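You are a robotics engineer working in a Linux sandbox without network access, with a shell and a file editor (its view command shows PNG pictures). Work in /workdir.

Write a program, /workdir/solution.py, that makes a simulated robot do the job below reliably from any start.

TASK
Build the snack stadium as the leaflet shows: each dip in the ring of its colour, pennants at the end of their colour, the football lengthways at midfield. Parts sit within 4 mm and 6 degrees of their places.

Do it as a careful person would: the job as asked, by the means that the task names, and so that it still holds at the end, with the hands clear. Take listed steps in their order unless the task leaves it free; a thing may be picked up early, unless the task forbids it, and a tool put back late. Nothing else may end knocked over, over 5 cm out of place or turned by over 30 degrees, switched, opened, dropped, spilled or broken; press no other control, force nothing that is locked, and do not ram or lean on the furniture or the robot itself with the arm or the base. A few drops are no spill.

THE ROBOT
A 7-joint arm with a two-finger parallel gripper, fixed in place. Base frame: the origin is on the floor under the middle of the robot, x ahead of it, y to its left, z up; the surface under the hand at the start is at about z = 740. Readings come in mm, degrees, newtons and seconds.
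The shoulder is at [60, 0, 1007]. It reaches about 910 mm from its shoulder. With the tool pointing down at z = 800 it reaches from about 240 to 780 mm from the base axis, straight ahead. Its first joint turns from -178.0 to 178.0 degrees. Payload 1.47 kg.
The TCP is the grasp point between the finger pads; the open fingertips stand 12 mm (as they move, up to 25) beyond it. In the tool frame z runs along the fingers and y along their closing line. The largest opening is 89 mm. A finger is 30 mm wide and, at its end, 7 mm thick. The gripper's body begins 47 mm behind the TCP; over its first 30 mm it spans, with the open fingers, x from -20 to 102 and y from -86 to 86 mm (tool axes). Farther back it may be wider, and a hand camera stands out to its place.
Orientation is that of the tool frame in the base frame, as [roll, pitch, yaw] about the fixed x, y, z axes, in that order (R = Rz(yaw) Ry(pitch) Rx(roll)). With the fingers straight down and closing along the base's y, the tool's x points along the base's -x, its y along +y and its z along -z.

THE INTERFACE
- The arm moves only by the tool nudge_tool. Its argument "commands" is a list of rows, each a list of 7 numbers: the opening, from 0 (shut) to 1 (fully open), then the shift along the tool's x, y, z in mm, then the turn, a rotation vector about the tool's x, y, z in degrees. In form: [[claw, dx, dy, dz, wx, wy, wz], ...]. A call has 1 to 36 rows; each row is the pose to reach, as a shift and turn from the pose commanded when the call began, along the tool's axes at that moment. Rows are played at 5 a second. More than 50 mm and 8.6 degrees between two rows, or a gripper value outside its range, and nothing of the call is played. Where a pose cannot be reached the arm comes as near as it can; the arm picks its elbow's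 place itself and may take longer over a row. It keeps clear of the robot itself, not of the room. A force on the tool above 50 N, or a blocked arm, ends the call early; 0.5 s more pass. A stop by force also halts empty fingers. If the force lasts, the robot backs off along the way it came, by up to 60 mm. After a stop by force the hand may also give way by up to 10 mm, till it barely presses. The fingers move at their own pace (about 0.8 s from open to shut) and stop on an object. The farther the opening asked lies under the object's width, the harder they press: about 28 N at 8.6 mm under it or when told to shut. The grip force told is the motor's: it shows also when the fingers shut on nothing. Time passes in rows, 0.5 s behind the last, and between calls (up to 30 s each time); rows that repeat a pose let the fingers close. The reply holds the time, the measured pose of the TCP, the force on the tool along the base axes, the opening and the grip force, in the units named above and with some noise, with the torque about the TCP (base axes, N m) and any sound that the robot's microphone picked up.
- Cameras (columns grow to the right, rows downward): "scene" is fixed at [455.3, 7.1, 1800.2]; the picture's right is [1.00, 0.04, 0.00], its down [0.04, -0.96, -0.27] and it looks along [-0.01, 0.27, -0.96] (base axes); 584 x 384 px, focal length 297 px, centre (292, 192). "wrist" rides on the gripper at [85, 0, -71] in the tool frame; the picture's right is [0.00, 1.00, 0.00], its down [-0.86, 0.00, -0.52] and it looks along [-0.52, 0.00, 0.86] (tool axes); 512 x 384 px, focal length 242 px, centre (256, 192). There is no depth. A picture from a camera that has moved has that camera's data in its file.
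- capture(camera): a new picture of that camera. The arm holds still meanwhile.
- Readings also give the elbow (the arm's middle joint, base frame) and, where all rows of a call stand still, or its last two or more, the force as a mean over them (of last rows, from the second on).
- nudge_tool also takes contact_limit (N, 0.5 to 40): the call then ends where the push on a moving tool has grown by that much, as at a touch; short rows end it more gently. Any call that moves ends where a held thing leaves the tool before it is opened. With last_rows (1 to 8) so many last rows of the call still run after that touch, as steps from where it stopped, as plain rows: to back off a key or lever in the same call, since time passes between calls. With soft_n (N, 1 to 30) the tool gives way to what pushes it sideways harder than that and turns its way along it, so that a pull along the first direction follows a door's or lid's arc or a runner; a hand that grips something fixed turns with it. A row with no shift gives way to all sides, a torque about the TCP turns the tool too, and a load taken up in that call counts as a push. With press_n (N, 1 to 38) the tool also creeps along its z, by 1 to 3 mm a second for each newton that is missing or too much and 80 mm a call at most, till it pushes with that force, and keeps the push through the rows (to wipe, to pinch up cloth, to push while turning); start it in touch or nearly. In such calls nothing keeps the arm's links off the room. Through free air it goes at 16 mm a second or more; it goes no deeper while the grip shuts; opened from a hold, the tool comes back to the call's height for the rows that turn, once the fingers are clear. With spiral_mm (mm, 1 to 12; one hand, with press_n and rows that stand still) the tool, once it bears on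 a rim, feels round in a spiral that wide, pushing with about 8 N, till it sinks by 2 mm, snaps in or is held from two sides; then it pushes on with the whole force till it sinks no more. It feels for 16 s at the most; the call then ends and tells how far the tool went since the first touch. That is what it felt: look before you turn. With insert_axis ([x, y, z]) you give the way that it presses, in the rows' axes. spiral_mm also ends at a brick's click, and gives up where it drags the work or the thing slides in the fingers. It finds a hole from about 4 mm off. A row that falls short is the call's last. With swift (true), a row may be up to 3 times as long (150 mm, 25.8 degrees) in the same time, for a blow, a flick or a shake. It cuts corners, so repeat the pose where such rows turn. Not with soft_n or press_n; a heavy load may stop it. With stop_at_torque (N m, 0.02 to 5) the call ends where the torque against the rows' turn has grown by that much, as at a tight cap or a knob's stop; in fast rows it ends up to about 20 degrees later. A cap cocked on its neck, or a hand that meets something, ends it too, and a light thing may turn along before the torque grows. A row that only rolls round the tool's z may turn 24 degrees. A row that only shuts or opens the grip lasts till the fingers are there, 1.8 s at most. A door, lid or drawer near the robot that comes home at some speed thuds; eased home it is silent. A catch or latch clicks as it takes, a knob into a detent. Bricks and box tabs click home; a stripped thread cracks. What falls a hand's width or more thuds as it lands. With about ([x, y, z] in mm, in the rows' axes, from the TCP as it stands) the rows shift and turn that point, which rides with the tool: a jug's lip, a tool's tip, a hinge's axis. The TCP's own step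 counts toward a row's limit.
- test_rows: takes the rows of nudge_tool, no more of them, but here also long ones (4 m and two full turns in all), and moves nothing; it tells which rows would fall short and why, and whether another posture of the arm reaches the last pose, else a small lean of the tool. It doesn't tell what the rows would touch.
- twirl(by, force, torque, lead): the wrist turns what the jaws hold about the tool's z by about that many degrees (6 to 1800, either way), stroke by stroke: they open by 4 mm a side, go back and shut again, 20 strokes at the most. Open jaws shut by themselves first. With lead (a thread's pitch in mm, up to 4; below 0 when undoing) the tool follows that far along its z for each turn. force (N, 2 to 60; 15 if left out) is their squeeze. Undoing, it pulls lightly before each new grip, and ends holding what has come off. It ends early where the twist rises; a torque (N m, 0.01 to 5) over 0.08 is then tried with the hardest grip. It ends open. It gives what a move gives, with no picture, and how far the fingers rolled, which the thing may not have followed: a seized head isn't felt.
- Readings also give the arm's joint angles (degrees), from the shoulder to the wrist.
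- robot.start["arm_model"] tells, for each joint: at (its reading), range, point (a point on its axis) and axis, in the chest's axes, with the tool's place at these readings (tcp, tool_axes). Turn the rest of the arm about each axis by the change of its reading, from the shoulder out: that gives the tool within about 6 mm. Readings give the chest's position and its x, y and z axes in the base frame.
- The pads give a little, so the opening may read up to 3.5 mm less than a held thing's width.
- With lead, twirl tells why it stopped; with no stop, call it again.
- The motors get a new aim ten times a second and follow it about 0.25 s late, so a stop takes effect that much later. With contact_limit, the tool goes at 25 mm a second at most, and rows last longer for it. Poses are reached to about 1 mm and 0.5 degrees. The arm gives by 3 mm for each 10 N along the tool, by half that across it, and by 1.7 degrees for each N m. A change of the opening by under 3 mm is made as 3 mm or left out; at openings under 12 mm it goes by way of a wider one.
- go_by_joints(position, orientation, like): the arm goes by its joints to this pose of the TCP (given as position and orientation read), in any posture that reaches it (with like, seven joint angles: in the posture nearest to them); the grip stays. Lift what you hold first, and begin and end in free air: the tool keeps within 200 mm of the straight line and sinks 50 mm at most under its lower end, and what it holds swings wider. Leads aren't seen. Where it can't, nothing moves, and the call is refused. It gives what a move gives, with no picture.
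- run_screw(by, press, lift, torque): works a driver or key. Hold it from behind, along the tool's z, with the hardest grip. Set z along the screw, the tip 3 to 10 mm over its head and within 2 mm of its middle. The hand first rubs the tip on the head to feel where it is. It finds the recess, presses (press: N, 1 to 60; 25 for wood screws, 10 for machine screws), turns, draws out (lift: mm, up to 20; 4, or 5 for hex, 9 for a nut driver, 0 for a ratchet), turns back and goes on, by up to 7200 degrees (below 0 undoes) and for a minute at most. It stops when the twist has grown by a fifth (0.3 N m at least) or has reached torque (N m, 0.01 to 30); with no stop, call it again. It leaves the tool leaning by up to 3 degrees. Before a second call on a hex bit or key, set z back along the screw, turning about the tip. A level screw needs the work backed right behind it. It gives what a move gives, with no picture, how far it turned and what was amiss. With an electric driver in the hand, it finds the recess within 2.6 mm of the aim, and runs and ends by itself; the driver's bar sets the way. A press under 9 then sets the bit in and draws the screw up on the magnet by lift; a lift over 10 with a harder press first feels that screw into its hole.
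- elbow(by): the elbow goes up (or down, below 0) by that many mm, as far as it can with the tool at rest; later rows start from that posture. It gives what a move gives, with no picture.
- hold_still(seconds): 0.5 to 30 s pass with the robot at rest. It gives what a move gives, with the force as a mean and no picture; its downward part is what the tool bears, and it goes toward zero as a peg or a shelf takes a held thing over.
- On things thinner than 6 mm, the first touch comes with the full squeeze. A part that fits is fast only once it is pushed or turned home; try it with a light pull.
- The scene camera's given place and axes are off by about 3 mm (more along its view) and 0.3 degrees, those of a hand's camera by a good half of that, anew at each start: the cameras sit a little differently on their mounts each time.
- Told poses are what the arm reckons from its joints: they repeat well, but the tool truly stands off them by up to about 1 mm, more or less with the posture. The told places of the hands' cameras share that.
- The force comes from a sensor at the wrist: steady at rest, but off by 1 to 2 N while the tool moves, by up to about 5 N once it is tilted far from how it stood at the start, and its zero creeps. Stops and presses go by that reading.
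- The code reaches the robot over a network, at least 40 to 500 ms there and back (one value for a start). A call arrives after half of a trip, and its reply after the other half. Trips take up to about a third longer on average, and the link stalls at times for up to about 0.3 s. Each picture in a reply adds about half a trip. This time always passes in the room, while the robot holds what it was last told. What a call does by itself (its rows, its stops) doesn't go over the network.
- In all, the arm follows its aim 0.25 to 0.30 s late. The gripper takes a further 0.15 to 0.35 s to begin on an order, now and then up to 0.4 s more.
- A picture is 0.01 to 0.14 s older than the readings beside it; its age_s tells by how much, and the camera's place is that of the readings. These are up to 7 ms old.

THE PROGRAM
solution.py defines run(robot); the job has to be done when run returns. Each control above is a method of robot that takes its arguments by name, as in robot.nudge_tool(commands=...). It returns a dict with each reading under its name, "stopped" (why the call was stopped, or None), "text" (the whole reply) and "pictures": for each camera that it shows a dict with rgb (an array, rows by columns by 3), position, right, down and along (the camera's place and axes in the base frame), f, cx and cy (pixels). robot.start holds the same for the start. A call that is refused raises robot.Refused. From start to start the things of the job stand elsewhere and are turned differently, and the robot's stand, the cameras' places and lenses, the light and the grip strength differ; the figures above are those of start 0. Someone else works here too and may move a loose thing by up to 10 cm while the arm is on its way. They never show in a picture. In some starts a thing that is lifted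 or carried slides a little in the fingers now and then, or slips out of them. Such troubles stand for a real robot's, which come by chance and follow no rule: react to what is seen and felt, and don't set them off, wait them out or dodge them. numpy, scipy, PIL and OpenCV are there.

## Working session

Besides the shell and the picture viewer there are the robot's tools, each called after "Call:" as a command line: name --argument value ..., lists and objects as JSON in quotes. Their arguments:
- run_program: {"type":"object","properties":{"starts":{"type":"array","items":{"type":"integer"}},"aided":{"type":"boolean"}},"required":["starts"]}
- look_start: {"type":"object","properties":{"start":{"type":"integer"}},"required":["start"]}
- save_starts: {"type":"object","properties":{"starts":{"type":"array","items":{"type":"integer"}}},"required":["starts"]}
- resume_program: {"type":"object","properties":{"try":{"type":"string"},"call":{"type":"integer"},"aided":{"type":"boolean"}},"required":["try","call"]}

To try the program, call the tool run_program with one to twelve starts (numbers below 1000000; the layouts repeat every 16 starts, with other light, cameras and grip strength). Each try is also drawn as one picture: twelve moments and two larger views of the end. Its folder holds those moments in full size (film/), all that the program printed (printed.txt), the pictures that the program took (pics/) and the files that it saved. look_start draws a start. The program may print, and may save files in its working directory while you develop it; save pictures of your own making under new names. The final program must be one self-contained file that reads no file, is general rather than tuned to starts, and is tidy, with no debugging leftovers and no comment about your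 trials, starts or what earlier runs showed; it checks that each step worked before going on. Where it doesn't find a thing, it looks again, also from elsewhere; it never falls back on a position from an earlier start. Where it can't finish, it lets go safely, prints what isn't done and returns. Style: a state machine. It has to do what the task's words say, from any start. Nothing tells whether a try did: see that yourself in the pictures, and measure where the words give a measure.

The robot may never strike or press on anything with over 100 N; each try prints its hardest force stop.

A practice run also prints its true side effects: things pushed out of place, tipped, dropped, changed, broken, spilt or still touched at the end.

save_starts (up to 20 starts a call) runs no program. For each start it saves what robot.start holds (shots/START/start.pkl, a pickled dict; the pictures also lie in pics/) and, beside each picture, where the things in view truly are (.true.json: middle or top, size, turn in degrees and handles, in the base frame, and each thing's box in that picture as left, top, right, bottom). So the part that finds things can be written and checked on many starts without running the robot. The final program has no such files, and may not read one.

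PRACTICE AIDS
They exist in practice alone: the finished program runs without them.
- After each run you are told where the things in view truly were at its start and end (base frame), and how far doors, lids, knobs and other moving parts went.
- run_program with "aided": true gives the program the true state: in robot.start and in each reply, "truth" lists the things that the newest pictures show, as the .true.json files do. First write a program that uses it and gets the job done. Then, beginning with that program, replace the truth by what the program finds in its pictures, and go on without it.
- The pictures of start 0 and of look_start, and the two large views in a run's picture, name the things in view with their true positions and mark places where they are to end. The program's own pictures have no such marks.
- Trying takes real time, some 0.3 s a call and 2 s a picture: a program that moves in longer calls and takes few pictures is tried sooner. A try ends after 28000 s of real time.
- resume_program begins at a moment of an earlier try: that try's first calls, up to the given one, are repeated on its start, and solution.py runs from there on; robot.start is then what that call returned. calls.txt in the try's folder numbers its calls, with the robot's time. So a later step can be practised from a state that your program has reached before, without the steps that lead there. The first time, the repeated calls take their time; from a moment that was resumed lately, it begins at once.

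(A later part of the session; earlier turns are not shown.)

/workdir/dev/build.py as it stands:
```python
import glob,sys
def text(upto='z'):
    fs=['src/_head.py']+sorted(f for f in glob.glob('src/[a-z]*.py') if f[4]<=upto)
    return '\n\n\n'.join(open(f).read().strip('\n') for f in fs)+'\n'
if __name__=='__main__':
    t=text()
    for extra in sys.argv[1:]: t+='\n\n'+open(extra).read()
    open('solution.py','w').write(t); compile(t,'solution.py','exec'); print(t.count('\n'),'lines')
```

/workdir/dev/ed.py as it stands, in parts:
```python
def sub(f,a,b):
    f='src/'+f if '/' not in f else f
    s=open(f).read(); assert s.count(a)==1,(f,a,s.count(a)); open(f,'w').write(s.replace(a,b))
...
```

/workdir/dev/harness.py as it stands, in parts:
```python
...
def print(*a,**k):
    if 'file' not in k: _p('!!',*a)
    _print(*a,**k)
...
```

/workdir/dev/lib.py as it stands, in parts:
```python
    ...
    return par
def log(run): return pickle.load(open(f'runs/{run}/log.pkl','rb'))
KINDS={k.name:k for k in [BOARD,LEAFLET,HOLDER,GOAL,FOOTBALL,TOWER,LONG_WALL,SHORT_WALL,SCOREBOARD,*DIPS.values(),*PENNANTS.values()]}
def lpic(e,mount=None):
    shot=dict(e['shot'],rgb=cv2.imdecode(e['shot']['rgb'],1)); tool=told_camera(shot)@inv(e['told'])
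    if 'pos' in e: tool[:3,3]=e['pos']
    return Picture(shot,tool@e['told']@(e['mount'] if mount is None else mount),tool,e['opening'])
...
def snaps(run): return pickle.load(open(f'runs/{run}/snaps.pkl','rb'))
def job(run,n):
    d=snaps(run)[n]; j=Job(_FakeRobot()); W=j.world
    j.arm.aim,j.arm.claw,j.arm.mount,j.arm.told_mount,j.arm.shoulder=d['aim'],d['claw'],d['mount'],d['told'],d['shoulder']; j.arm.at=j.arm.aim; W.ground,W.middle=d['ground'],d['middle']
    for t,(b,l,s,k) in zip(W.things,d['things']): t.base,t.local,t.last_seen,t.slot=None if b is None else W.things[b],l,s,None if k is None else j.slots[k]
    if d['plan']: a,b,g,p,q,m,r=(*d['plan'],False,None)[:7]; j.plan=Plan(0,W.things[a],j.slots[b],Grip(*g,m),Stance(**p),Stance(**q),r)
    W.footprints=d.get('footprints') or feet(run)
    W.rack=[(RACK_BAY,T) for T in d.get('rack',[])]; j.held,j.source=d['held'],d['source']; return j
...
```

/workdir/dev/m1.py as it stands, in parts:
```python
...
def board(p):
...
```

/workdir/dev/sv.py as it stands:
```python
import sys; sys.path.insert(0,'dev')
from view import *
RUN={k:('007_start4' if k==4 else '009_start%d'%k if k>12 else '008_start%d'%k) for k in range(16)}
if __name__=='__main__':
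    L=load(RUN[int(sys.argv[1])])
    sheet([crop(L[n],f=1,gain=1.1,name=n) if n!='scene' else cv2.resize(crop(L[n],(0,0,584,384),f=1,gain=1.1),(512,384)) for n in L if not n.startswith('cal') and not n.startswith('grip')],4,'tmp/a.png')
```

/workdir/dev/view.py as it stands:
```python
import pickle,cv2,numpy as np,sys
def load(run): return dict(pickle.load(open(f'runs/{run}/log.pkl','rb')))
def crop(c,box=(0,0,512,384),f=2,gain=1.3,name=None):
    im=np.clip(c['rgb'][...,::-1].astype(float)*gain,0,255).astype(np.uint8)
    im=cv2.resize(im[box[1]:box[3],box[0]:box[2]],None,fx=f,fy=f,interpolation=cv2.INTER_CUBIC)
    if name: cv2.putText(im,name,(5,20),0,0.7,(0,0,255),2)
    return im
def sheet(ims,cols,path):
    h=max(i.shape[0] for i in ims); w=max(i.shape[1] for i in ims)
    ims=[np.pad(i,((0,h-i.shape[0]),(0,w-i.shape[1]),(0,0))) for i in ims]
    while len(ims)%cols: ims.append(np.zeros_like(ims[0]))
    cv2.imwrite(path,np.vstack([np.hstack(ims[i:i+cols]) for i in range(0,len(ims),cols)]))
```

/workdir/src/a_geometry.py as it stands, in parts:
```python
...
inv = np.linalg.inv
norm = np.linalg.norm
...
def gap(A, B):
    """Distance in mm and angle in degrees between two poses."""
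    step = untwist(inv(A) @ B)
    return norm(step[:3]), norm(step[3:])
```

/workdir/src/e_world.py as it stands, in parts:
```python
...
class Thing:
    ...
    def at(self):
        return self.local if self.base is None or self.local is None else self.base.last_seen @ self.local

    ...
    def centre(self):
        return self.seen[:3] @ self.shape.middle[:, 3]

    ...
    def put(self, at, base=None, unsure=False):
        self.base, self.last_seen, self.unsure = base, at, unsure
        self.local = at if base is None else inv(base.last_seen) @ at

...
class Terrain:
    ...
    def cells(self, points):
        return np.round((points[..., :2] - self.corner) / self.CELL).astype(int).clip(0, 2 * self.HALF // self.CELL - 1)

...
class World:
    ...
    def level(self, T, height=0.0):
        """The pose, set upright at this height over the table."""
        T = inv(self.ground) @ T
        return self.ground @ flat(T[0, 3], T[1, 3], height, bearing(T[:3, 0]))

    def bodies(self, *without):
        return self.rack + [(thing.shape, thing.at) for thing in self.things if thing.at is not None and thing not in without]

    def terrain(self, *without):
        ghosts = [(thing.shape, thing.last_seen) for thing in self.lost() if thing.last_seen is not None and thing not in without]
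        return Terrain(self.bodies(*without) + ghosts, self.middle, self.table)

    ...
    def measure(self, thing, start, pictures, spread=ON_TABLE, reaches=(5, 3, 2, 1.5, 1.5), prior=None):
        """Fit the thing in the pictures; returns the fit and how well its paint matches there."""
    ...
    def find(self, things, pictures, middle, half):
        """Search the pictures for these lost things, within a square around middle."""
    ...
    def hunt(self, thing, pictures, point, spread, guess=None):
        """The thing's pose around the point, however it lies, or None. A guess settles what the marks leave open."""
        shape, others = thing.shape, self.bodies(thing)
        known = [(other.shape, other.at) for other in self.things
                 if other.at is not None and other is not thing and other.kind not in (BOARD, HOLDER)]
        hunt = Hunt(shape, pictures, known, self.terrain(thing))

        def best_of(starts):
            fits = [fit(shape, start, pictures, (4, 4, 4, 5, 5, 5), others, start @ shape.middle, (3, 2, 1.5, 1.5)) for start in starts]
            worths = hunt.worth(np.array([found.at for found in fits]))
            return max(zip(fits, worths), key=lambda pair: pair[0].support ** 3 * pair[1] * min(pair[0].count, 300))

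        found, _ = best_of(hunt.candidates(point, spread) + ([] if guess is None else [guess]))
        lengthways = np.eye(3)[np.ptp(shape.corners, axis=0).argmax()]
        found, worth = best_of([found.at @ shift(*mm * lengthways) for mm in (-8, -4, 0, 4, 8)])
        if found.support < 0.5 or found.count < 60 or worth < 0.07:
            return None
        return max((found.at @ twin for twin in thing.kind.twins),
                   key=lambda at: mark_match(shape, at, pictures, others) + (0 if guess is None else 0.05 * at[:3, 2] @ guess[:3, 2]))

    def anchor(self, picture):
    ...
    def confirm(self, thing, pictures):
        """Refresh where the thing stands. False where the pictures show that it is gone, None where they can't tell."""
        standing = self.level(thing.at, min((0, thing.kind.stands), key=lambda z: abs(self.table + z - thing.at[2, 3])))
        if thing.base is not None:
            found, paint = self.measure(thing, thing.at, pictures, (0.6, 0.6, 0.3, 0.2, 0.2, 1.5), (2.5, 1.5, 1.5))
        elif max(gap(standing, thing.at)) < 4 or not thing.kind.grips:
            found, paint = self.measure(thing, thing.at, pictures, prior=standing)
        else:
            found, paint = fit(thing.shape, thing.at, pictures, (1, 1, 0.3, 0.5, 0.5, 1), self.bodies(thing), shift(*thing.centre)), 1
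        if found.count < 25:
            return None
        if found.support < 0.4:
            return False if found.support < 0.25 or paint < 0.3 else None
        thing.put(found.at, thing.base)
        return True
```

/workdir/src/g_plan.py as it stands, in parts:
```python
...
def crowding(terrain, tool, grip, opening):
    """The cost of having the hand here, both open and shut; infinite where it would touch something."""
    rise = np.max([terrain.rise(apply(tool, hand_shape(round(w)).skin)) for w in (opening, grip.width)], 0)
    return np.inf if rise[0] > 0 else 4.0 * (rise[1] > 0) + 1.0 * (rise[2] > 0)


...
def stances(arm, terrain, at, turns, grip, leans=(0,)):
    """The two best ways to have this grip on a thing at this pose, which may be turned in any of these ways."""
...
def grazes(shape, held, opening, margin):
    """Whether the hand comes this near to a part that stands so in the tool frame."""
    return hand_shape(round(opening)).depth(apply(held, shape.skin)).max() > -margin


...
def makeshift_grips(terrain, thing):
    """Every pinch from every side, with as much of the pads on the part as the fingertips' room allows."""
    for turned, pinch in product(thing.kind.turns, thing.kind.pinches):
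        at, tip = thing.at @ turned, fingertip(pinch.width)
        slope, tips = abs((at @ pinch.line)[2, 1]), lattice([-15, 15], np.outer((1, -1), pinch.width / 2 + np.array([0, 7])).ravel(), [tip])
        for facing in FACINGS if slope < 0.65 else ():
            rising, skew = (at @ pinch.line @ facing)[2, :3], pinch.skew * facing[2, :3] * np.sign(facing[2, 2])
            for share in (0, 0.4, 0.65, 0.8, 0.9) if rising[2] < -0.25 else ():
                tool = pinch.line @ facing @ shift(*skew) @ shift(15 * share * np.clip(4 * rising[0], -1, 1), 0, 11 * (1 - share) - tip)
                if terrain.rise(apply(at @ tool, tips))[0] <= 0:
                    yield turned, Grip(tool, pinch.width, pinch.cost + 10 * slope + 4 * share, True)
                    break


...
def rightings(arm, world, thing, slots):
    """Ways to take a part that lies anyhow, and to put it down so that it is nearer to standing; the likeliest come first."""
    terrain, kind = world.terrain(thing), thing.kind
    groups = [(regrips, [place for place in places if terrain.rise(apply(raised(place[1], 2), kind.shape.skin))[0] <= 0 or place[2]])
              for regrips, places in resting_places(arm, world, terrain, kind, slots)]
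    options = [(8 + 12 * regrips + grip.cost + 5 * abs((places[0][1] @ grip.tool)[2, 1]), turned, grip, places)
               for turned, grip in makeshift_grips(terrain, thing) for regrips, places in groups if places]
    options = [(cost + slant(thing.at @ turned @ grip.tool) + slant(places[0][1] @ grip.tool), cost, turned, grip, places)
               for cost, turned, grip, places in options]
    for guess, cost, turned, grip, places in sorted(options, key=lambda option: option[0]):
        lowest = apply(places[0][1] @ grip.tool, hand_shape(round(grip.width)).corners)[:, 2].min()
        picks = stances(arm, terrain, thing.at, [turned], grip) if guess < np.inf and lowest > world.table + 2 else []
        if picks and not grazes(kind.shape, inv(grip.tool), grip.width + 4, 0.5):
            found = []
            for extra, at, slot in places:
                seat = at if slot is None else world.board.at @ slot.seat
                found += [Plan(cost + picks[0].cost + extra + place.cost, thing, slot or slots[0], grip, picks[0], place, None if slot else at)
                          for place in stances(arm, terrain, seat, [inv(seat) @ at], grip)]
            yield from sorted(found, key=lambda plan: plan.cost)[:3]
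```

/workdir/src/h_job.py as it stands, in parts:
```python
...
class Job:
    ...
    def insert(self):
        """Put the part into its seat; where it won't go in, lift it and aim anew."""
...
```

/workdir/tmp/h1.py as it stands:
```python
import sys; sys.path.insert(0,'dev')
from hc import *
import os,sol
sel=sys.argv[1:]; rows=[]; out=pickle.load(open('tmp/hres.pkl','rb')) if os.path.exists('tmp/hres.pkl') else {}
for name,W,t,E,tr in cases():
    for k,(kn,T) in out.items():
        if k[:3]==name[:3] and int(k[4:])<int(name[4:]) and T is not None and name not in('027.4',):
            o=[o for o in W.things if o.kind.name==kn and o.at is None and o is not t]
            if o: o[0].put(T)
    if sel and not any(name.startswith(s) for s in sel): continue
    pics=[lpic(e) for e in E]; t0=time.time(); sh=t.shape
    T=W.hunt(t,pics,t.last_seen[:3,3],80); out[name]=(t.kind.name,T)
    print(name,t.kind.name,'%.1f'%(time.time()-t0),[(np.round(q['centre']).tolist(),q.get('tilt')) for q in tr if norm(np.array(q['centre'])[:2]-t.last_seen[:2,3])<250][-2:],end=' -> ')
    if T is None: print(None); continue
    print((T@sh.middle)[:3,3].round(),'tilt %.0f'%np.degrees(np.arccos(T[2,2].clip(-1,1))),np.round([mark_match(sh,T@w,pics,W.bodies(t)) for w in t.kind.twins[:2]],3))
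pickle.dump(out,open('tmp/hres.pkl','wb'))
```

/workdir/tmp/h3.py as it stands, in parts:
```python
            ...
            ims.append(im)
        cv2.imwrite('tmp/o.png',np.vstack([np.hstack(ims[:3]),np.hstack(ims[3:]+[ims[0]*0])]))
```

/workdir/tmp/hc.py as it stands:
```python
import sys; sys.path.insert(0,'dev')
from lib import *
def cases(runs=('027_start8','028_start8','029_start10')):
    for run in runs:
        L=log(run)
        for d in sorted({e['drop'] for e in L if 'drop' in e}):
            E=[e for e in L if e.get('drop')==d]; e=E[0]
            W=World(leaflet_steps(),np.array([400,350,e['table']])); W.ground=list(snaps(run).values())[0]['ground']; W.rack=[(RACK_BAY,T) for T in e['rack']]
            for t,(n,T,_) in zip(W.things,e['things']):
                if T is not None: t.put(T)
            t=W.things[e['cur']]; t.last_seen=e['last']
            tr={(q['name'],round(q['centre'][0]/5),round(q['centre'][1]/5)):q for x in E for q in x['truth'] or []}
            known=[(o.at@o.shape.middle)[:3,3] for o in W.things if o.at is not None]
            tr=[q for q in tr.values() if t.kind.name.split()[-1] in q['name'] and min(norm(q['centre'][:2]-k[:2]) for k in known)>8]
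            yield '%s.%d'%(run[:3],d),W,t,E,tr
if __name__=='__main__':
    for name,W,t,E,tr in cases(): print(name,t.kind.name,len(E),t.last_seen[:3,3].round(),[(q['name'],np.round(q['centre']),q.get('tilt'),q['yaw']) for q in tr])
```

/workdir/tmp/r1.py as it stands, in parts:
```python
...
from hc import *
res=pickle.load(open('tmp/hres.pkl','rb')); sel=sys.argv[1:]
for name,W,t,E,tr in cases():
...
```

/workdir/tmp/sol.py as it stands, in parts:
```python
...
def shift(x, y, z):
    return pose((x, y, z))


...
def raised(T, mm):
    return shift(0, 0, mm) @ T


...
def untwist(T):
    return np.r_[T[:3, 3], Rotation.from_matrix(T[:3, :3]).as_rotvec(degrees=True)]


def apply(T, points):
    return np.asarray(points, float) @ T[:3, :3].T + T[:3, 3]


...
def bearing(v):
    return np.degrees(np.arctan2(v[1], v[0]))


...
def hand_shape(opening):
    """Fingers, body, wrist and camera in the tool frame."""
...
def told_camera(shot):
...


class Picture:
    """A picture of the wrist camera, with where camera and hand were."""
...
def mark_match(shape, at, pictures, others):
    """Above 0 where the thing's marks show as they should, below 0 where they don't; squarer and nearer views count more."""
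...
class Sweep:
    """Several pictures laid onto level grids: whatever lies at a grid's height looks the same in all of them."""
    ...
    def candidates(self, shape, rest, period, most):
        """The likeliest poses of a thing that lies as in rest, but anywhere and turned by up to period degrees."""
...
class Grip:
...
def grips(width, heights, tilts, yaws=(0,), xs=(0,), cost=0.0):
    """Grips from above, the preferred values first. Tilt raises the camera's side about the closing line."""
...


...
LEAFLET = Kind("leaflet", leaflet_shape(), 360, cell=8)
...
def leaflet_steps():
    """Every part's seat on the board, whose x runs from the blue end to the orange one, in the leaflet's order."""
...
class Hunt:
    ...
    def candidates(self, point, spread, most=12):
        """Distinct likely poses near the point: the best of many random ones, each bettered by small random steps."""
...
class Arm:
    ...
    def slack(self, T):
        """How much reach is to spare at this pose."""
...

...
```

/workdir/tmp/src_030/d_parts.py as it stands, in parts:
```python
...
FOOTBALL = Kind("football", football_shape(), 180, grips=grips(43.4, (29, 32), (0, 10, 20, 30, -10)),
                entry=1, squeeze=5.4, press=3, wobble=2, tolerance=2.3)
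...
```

```bash
cd /workdir && cat > tmp/r2.py <<'E'
import sys; sys.path.insert(0,'dev')
from hc import *
from collections import Counter
res=pickle.load(open('tmp/hres.pkl','rb')); sel=sys.argv[1:]
for name,W,t,E,tr in cases():
    if name not in sel: continue
    run=[r for r in('027_start8','028_start8','029_start10') if r[:3]==name[:3]][0]
    j=job(run,min(snaps(run))); W.footprints=j.world.footprints; W.middle=j.world.middle; j.world=W; t.put(res[name][1]); arm=j.arm
    ter=W.terrain(t); c=Counter(); print(name,t.centre,'lowest',apply(t.at,t.shape.corners)[:,2].min()-W.table)
    G=list(makeshift_grips(ter,t)) if t.kind is not FOOTBALL else [(w,g) for g in t.kind.grips for w in t.kind.turns]
    for turned,g in G:
        tool=t.at@turned@g.tool; s=min(arm.slack(tool),arm.slack(raised(tool,130)))
        c[round(g.width),'slack' if s<8 else 'crowd' if crowding(ter,tool,g,g.width+9)==np.inf else 'stance' if not stances(arm,ter,t.at,[turned],g) else 'graze' if grazes(t.shape,inv(g.tool),g.width+4,.5) else 'ok']+=1
    print(len(G),c)
    if t.kind is FOOTBALL:
        s=[s for s in j.slots if s.kind is t.kind][0]; print([len(stances(arm,ter,W.board.at@s.seat,t.kind.turns,g)) for g in t.kind.grips],[(o.kind.name,o.centre.round()) for o in W.things if o.at is not None and norm(o.centre-W.board.centre)<150])
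E
python tmp/r2.py 027.7 028.5 028.7 029.4
```

```text
027.7 [ 549.26 -132.8   758.61] lowest -3.822465162792696
20 Counter({(43, 'crowd'): 20})
[2, 2, 0, 0, 2, 2, 2, 2, 1, 2] [('board', array([335., 340., 761.])), ('goal post', array([250., 414., 804.]))]
028.5 [851.64 275.99 747.32] lowest -0.3027635128280508
762 Counter({(12, 'slack'): 578, (12, 'crowd'): 184})
028.7 [709.81 337.51 751.09] lowest 5.259129163260582
1260 Counter({(12, 'slack'): 768, (12, 'crowd'): 352, (12, 'ok'): 89, (12, 'graze'): 51})
029.4 [ 17.08 710.57 755.49] lowest -1.524897138412939
12 Counter({(57, 'slack'): 12})
```

```bash
cd /workdir && PYTHONPATH=dev python - <<'E'
from ed import *
f='src/g_plan.py'
sub(f,'''                    yield turned, Grip(tool, pinch.width, pinch.cost + 10 * slope + 4 * share, True)
                    break
''','''                    yield turned, Grip(tool, pinch.width, pinch.cost + 10 * slope + 4 * share, True)
''')
sub(f,'lowest > world.table + 2 else','lowest > world.table + 1 else')
f='src/e_world.py'
sub(f,'''        return max((found.at @ twin for twin in thing.kind.twins),
                   key=lambda at: mark_match(shape, at, pictures, others) + (0 if guess is None else 0.05 * at[:3, 2] @ guess[:3, 2]))
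''','''        at = max((found.at @ twin for twin in thing.kind.twins),
                 key=lambda at: mark_match(shape, at, pictures, others) + (0 if guess is None else 0.05 * at[:3, 2] @ guess[:3, 2]))
        standing, over_table = self.standing(thing, at), apply(inv(self.ground) @ at, shape.corners)[:, 2].min()
        return standing if max(gap(standing, at)) < 4 else raised(at, -over_table * (over_table < 2))
''')
sub(f,'''        standing = self.level(thing.at, min((0, thing.kind.stands), key=lambda z: abs(self.table + z - thing.at[2, 3])))
''','''        standing = self.standing(thing, thing.at)
''')
sub(f,'''    def bodies(self, *without):''','''    def standing(self, thing, at):
        """The nearest pose in which the thing stands upright on the table or as it is supplied."""
        return self.level(at, min((0, thing.kind.stands), key=lambda z: abs(self.table + z - at[2, 3])))

    def bodies(self, *without):''')
E
cat >> tmp/r2.py <<'E'
        g=t.kind.grips[0]; P=apply(t.at@g.tool,hand_shape(60).skin); i,k=ter.cells(P).T; r=ter.maps[0][i,k]-P[:,2]; print(P[r.argmax()],r.max(),W.table,t.at)
E
python tmp/h1.py 027.7 028 029.4 | cut -c1-150; python tmp/r2.py 027.7;  python tmp/r1.py 027.7 028.7 029.4
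```

```text
027.7 football 6.6 [] -> [ 549. -133.  759.] tilt 0 [0.87 0.5 ]
028.1 short wall 6.4 [([145.0, 618.0, 772.0], 38)] -> [144. 618. 772.] tilt 38 [ 0.58 -1.  ]
028.2 short wall 5.8 [([145.0, 618.0, 772.0], 38), ([112.0, 643.0, 772.0], 38)] -> [112. 643. 773.] tilt 37 [ 0.53 -0.92]
028.3 scoreboard 6.3 [([581.0, 175.0, 751.0], 90)] -> [580. 175. 751.] tilt 91 [ 1.76 -1.97]
028.4 blue pennant 6.0 [] -> [627. 256. 746.] tilt 91 [0.]
028.5 orange pennant 5.5 [] -> [852. 276. 748.] tilt 91 [0.]
028.6 blue pennant 4.9 [] -> [691. 292. 746.] tilt 89 [0.]
028.7 orange pennant 3.4 [] -> [710. 338. 751.] tilt 89 [0.]
029.4 short wall 5.0 [([77.0, 667.0, 777.0], 0), ([18.0, 711.0, 756.0], 118)] -> [ 17. 711. 758.] tilt 119 [ 1.8  -1.48]
027.7 [ 548.54 -132.55  759.38] lowest -3.075507917483037
20 Counter({(43, 'crowd'): 20})
[2, 2, 0, 0, 2, 2, 2, 2, 1, 2] [('board', array([335., 340., 761.])), ('goal post', array([250., 414., 804.]))]
[ 529.69 -167.75  747.99] 37.98947167054939 739.8288651377376 [[   0.99    0.11    0.    548.53]
 [  -0.11    0.99    0.   -132.55]
 [  -0.     -0.      1.    739.9 ]
 [   0.      0.      0.      1.  ]]
027.7 football [ 549. -133.  759.] u [0. 0. 1.]
   #1 cost 21.8 grip 7.0 w43 pad [-10.  -5.  31.] pick 5.0 tilt 25 cam+0.2 back 0 place 0.0 tilt 25 back 0 (array([589.,  16., 743.]), array([0., 0., 1.])) 1.5s
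028.7 orange pennant [710. 338. 751.] u [ 0.88 -0.48  0.01]
   #1 cost 35.9 grip 3.4 w12 pad [ -0. -15.  55.] pick 0.5 tilt 31 cam-0.5 back 0 place 0.0 tilt 30 back 0 (array([589.,  16., 746.]), array([-1.,  0.,  0.])) 4.1s
029.4 short wall [ 17. 711. 758.] u [-0.69  0.53 -0.49]
   none 0 1.8s
```

```bash
cd /workdir && python - <<'E'
import sys; sys.path.insert(0,'dev'); sys.path.insert(0,'tmp')
from hc import *
for name,W,t,E,tr in cases():
    if name=='027.7': print([(o.kind.name,o.centre.round()) for o in W.things if o.seen is not None and norm(o.centre[:2]-(530,-168))<200],[T[:3,3].round() for _,T in W.rack], W.middle, list(snaps('027_start8').values())[0]['middle'])
E
python tmp/r2.py 029.4
```

```text
[('leaflet', array([ 607., -210.,  868.])), ('football', array([567.,  23., 890.])), ('white dip', array([462.,  -3., 758.]))] [array([160., 567., 740.]), array([135., 599., 740.]), array([ 88., 662., 740.]), array([111., 631., 740.])] [400.   350.   739.83] [364.09 210.46 740.  ]
029.4 [ 17.08 710.57 757.67] lowest 0.6503324557461383
80 Counter({(57, 'slack'): 48, (57, 'ok'): 20, (57, 'crowd'): 12})
```

```bash
cd /workdir && python - <<'E'
import sys; sys.path.insert(0,'dev'); sys.path.insert(0,'tmp')
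from lib import *
for run in ['027_start8','026_start8','026_start10','026_start5','026_start6']:
    last=None
    for i,e in enumerate(log(run)):
        T=e['things'][1][1]; p=None if T is None else tuple(T[:3,3].round(-1))+(round(bearing(T[:3,0])),)
        if p!=last: print(run,i,e['state'],p,[(np.round(q['centre']),q['yaw']) for q in e['truth'] or [] if 'leaf' in q['name']]); last=p
E
```

```text
027_start8 0 approach (np.float64(610.0), np.float64(-210.0), np.float64(740.0), 135) []
026_start8 11 calibrate (np.float64(610.0), np.float64(-210.0), np.float64(740.0), 135) []
026_start10 11 calibrate (np.float64(510.0), np.float64(640.0), np.float64(740.0), -43) []
026_start5 11 calibrate (np.float64(510.0), np.float64(560.0), np.float64(740.0), -44) []
026_start6 11 calibrate (np.float64(640.0), np.float64(560.0), np.float64(740.0), -51) []
026_start6 16 approach (np.float64(640.0), np.float64(560.0), np.float64(740.0), -50) []
```

```bash
cd /workdir && ls runs | tr '\n' ' '; cat > tmp/lf.py <<'E'
import sys; sys.path.insert(0,'dev'); sys.path.insert(0,'tmp')
from lib import *
import glob,os
ims=[]
for s in range(16):
    runs=[r for r in sorted(glob.glob('runs/*_start%d'%s)) if os.path.exists(r+'/log.pkl')]
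    for r in runs[::-1]:
        L=log(r[5:])
        if L and L[0]['state']=='survey' and len(L)>16: break
    else: continue
    T=next((e['things'][1][1] for e in L if e['state']=='approach'),None)
    st=pickle.load(open('shots/%d/start.pkl'%s,'rb')); c=st['pictures']['scene']; im=c['rgb'][...,::-1].copy(); cam=told_camera(c)
    if T is not None:
        q=apply(inv(cam)@T,LEAFLET.shape.corners[:4]); uv=q[:,:2]/q[:,2:]*c['f']+(c['cx'],c['cy']); cv2.polylines(im,[uv.astype(np.int32)],True,(255,0,255),1)
    im=im[20:330,100:500].copy(); cv2.putText(im,r[5:],(3,14),0,.5,(0,255,255),1); ims.append(im)
ims+=[ims[0]*0]*(-len(ims)%4); cv2.imwrite('tmp/o.png',np.vstack([np.hstack(ims[i:i+4]) for i in range(0,len(ims),4)]))
E
python tmp/lf.py
```

```text
002_start1 003_start0 004_start0 005_start0 006_start0 007_start4 008_start0 008_start1 008_start10 008_start11 008_start12 008_start2 008_start3 008_start5 008_start6 008_start7 008_start8 008_start9 009_start13 009_start14 009_start15 010_start0 011_start0 012_start0 013_start0 014_start0 015_start0 015_start1 015_start2 015_start3 016_start0 017_start0 018_start0 019_start0 020_start0 021_start4 021_start5 021_start6 021_start7 021_start8 021_start9 022_start0 023_start0 024_start10 024_start11 024_start5 024_start6 024_start7 024_start8 026_start10 026_start5 026_start6 026_start8 027_start8 028_start8 029_start10 Traceback (most recent call last):
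  File "/workdir/tmp/lf.py", line 9, in <module>
    if L and L[0]['state']=='survey' and len(L)>16: break
             ~~~~^^^^^^^^^
TypeError: tuple indices must be integers or slices, not str
```

View /workdir/tmp/o.png

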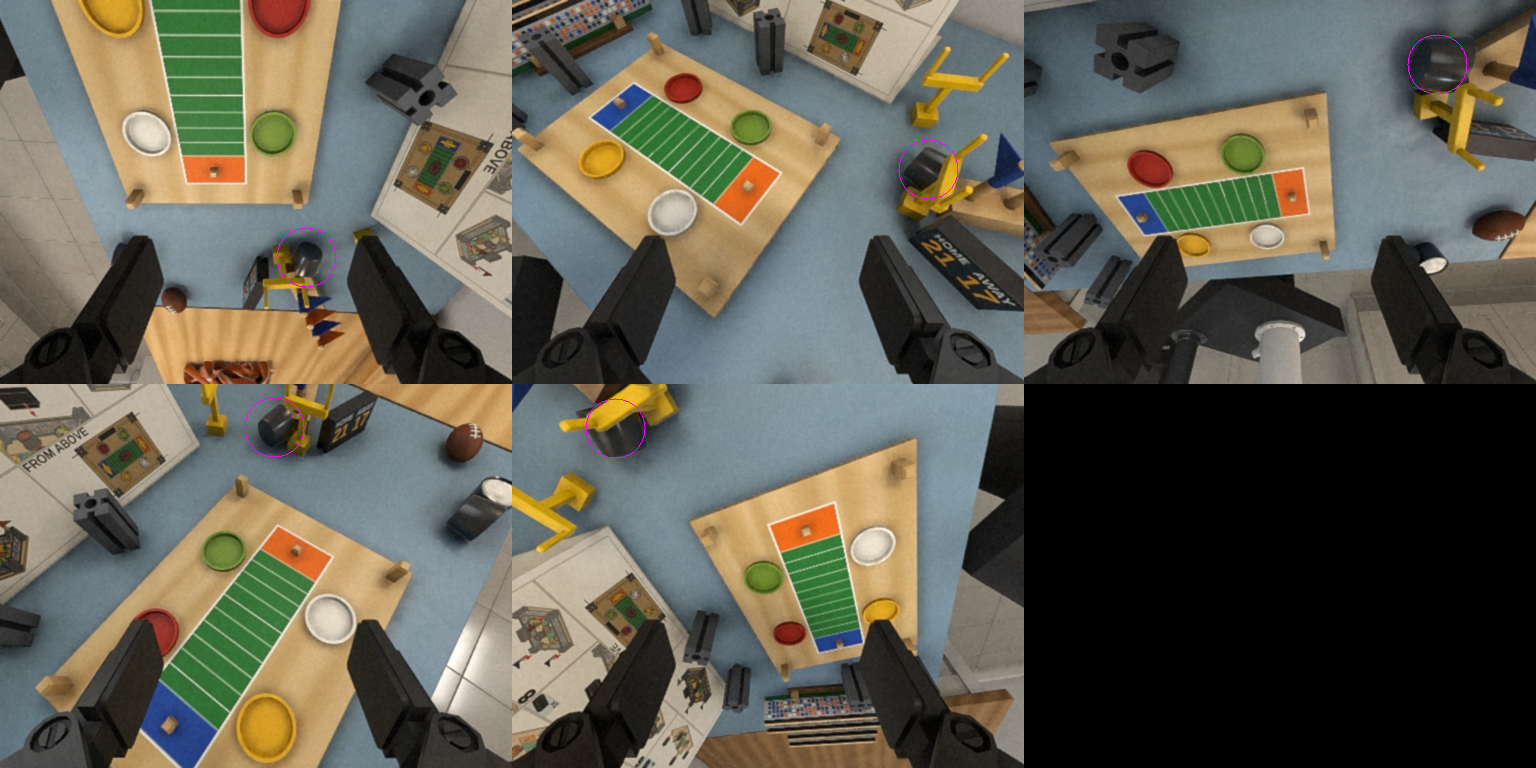

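```bash
cd /workdir && cat tmp/loc.py; cat dev/sv.py tmp/sv.py 2>/dev/null | head -40; ls runs/008_start1 runs/009_start13 runs/015_start1; python - <<'E'
import pickle
for r in ['008_start1','009_start13']:
    L=pickle.load(open(f'/workdir/runs/{r}/log.pkl','rb')); print(len(L),[ (type(x),len(x)) for x in L[:2]],[type(y) if not isinstance(y,dict) else list(y) for y in L[0]])
E
```

```text
import sys; sys.path.insert(0,'dev')
from lib import *
# offline: locate from a run's survey + calibration pictures
for run in sys.argv[1:]:
    L=log(run); sn=list(pickle.load(open(f'runs/{run}/snaps.pkl','rb')).values())[-1]
    i=max(k for k,e in enumerate(L) if e['state']=='calibrate'); P=[lpic(e,sn['mount']) for e in L[:i+1]]
    W=World(leaflet_steps(),sn['middle']); W.ground=sn['ground']; t0=time.time()
    W.find(W.lost(),P,W.middle,600); print(run,'cpu %.0f'%(time.time()-t0),'lost',[t.kind.name for t in W.lost()])
    truth={}
    for e in L[:i+1]:
        for t in e['truth'] or []: truth[(t['name'],round(t['centre'][0]/8),round(t['centre'][1]/8))]=t
    for t in W.things:
        if t.at is not None:
            c=min(truth.values(),key=lambda q:norm(q['centre'][:2]-t.at[:2,3])); f,p=W.measure(t,t.at,P)
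            print('  %-16s'%t.kind.name,untwist(t.at)[[0,1,5]].round(),'s%.2f p%.2f'%(f.support,p),*((c['name'],(t.at[:2,3]-c['centre'][:2]).round(1),round(wrap((bearing(t.at[:3,0])-c['yaw'])*4)/4,1)) if norm(c['centre'][:2]-t.at[:2,3])<30 else ()))
import resource; print('peak MB',resource.getrusage(resource.RUSAGE_SELF).ru_maxrss//1000)
import sys; sys.path.insert(0,'dev')
from view import *
RUN={k:('007_start4' if k==4 else '009_start%d'%k if k>12 else '008_start%d'%k) for k in range(16)}
if __name__=='__main__':
    L=load(RUN[int(sys.argv[1])])
    sheet([crop(L[n],f=1,gain=1.1,name=n) if n!='scene' else cv2.resize(crop(L[n],(0,0,584,384),f=1,gain=1.1),(512,384)) for n in L if not n.startswith('cal') and not n.startswith('grip')],4,'tmp/a.png')
runs/008_start1:
calls.txt
film
film.png
log.pkl
pics
printed.txt
solution.py

runs/009_start13:
calls.txt
film
film.png
log.pkl
pics
printed.txt
solution.py

runs/015_start1:
calls.txt
debug.txt
film
film.png
log.pkl
pics
printed.txt
snaps.pkl
solution.py
17 [(<class 'tuple'>, 2), (<class 'tuple'>, 2)] [<class 'str'>, ['position', 'right', 'down', 'along', 'f', 'cx', 'cy', 'age_s', 'rgb', 'at', 'opening', 'truth', 'joints']]
17 [(<class 'tuple'>, 2), (<class 'tuple'>, 2)] [<class 'str'>, ['position', 'right', 'down', 'along', 'f', 'cx', 'cy', 'age_s', 'rgb', 'at', 'opening', 'truth', 'joints']]
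```

```bash
cd /workdir && cat > tmp/lf.py <<'E'
import sys; sys.path.insert(0,'dev'); sys.path.insert(0,'tmp')
from lib import *
import glob,os
def survey(s):
    for r in sorted(glob.glob('runs/*_start%d'%s))[::-1]:
        if not os.path.exists(r+'/log.pkl'): continue
        L=log(r[5:])
        if L and isinstance(L[0],dict) and L[0]['state']=='survey' and len(L)>16: return r[5:],[lpic(e) for e in L[:11]]
        if L and isinstance(L[0],tuple) and len(L)==17:
            P=[]
            for n,c in L:
                if n!='scene' and not n.startswith(('cal','grip')):
                    rgb=c['rgb'] if c['rgb'].ndim==3 else cv2.imdecode(c['rgb'],1); P.append(Picture(dict(c,rgb=rgb),told_camera(c),c['at'],c['opening']))
            return r[5:],P
if __name__=='__main__':
  ims=[]
  for s in range(16):
    name,P=survey(s); st=pickle.load(open('shots/%d/start.pkl'%s,'rb')); c=st['pictures']['scene']; im=c['rgb'][...,::-1].copy(); cam=told_camera(c)
    W=World(leaflet_steps(),apply(cam,(0,0,(740-cam[2,3])/cam[2,2]))); W.find(W.things[:1],P,W.middle,600)
    sw=Sweep(P,W.middle,600,8); print(name,len(P),end=' ')
    for sc,T in sw.candidates(LEAFLET.shape,shift(0,0,740),360,6)[:4]:
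        f,p=W.measure(W.things[1],W.level(T),P,(16,16,3,.6,.6,20),(10,4,3,2,1.5)); print('| %.3f s%.2f p%.2f n%d'%(sc,f.support,p,f.count),untwist(f.at)[[0,1,5]].round(),end=' ')
    print(); W.find(W.things[1:2],P,W.middle,600); T=W.things[1].at
    if T is not None:
        q=apply(inv(cam)@T,LEAFLET.shape.corners[:4]); uv=q[:,:2]/q[:,2:]*c['f']+(c['cx'],c['cy']); cv2.polylines(im,[uv.astype(np.int32)],True,(255,0,255),1)
    im=im[20:330,100:500].copy(); cv2.putText(im,name,(3,14),0,.5,(0,255,255),1); ims.append(im)
  cv2.imwrite('tmp/o.png',np.vstack([np.hstack(ims[i:i+4]) for i in range(0,len(ims),4)]))
E
python tmp/lf.py
```

```text
015_start0 11 | 0.152 s0.75 p0.47 n466 [553. 595. -42.] | 0.090 s0.56 p0.34 n316 [ 597. -125.  135.] | 0.078 s0.27 p0.27 n461 [600. 701.  71.] | 0.072 s0.24 p0.19 n213 [951. 275.  43.] 
015_start1 11 | 0.197 s0.90 p0.59 n455 [613. 556. -45.] | 0.147 s0.56 p0.51 n372 [615. -76. 135.] | 0.111 s0.58 p0.37 n358 [100. 438. 135.] | 0.105 s0.61 p0.39 n437 [461.  79. 135.] 
015_start2 11 | 0.176 s0.66 p0.58 n679 [575. 463. -43.] | 0.166 s0.60 p0.57 n317 [ 612. -213.  135.] | 0.161 s0.72 p0.58 n306 [ 573. -174.  135.] | 0.151 s0.33 p0.46 n696 [641. 406. -43.] 
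015_start3 11 | 0.207 s0.75 p0.71 n562 [508. 584. -36.] | 0.136 s0.60 p0.45 n406 [ 44. 427. 135.] | 0.133 s0.64 p0.73 n207 [528. -60. 135.] | 0.123 s0.13 p0.42 n541 [739. 500.  41.] 
021_start4 11 | 0.234 s0.58 p0.59 n807 [ 700. -115.  -94.] | 0.152 s0.74 p0.64 n221 [ 233. -472.   90.] | 0.139 s0.35 p0.50 n210 [934. 318. -89.] | 0.128 s0.60 p0.32 n85 [1015. -143.   86.] 
026_start5 11 | 0.218 s0.82 p0.48 n650 [513. 560. -44.] | 0.106 s1.00 p0.24 n42 [722. 803. 136.] | 0.098 s1.00 p0.28 n43 [802. 723. 136.] | 0.088 s0.67 p0.19 n69 [661. 859. 136.] 
026_start6 11 | 0.255 s0.67 p0.66 n422 [635. 560. -51.] | 0.204 s0.54 p0.66 n386 [620. -80. 135.] | 0.111 s0.17 p0.47 n397 [874. 469.  38.] | 0.106 s0.49 p0.40 n370 [189. 349. 135.] 
024_start7 11 | 0.242 s0.85 p0.61 n534 [786. 127. -90.] | 0.090 s0.63 p0.30 n465 [333. 329.  90.] | 0.087 s0.22 p0.48 n541 [ 825.  360. -156.] | 0.077 s0.57 p0.47 n164 [ 332. -259.   90.] 
026_start8 11 | 0.113 s0.56 p0.36 n690 [482. 540. -46.] | 0.109 s0.61 p0.44 n282 [ 606. -211.  135.] | 0.087 s0.73 p0.24 n104 [705. 773. 136.] | 0.087 s0.42 p0.14 n299 [867. 199.  45.] 
021_start9 11 | 0.194 s0.81 p0.38 n796 [688. -36. -94.] | 0.146 s0.52 p0.32 n745 [ 681. -128.  -94.] | 0.087 s0.90 p0.27 n87 [998. -46.  86.] | 0.083 s0.31 p0.18 n185 [ 829. -423.    0.] 
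026_start10 11 | 0.195 s0.73 p0.50 n449 [509. 638. -43.] | 0.070 s0.27 p0.36 n483 [757. 577.  41.] | 0.070 s0.69 p0.41 n226 [544. -74. 135.] | 0.069 s0.24 p0.33 n506 [759. 534.  22.] 
024_start11 11 | 0.194 s0.94 p0.55 n487 [575. 564. -45.] | 0.134 s0.64 p0.52 n290 [ 586. -117.  135.] | 0.090 s0.23 p0.19 n245 [ -91.  472. -134.] | 0.089 s0.20 p0.14 n230 [ -54.  511. -134.] 
008_start12 11 | 0.072 s0.50 p0.26 n377 [526. -56. 135.] | 0.058 s0.25 p0.21 n302 [651. 517. 134.] | 0.055 s0.65 p0.13 n432 [104. 368. 135.] | 0.049 s0.68 p0.16 n417 [ 45. 426. 135.] 
009_start13 11 | 0.067 s0.65 p0.34 n292 [606. 478. -46.] | 0.050 s0.48 p0.20 n313 [ 636. -240.  135.] | 0.050 s0.44 p0.19 n378 [ 584. -187.  135.] | 0.047 s0.06 p0.16 n39 [ 396. -409.  -13.] 
009_start14 11 | 0.132 s0.68 p0.45 n341 [ 525. -124.  135.] | 0.110 s0.70 p0.43 n293 [449. 606. -41.] | 0.081 s0.47 p0.39 n299 [  0. 394. 135.] | 0.074 s0.38 p0.31 n241 [521. 669. 138.] 
009_start15 11 | 0.190 s0.75 p0.67 n366 [711.  76. -93.] | 0.107 s0.23 p0.43 n397 [804.  54.  85.] | 0.096 s0.54 p0.32 n342 [234. 333.  90.] | 0.083 s0.08 p0.36 n41 [  -9.  525. -120.] 
```

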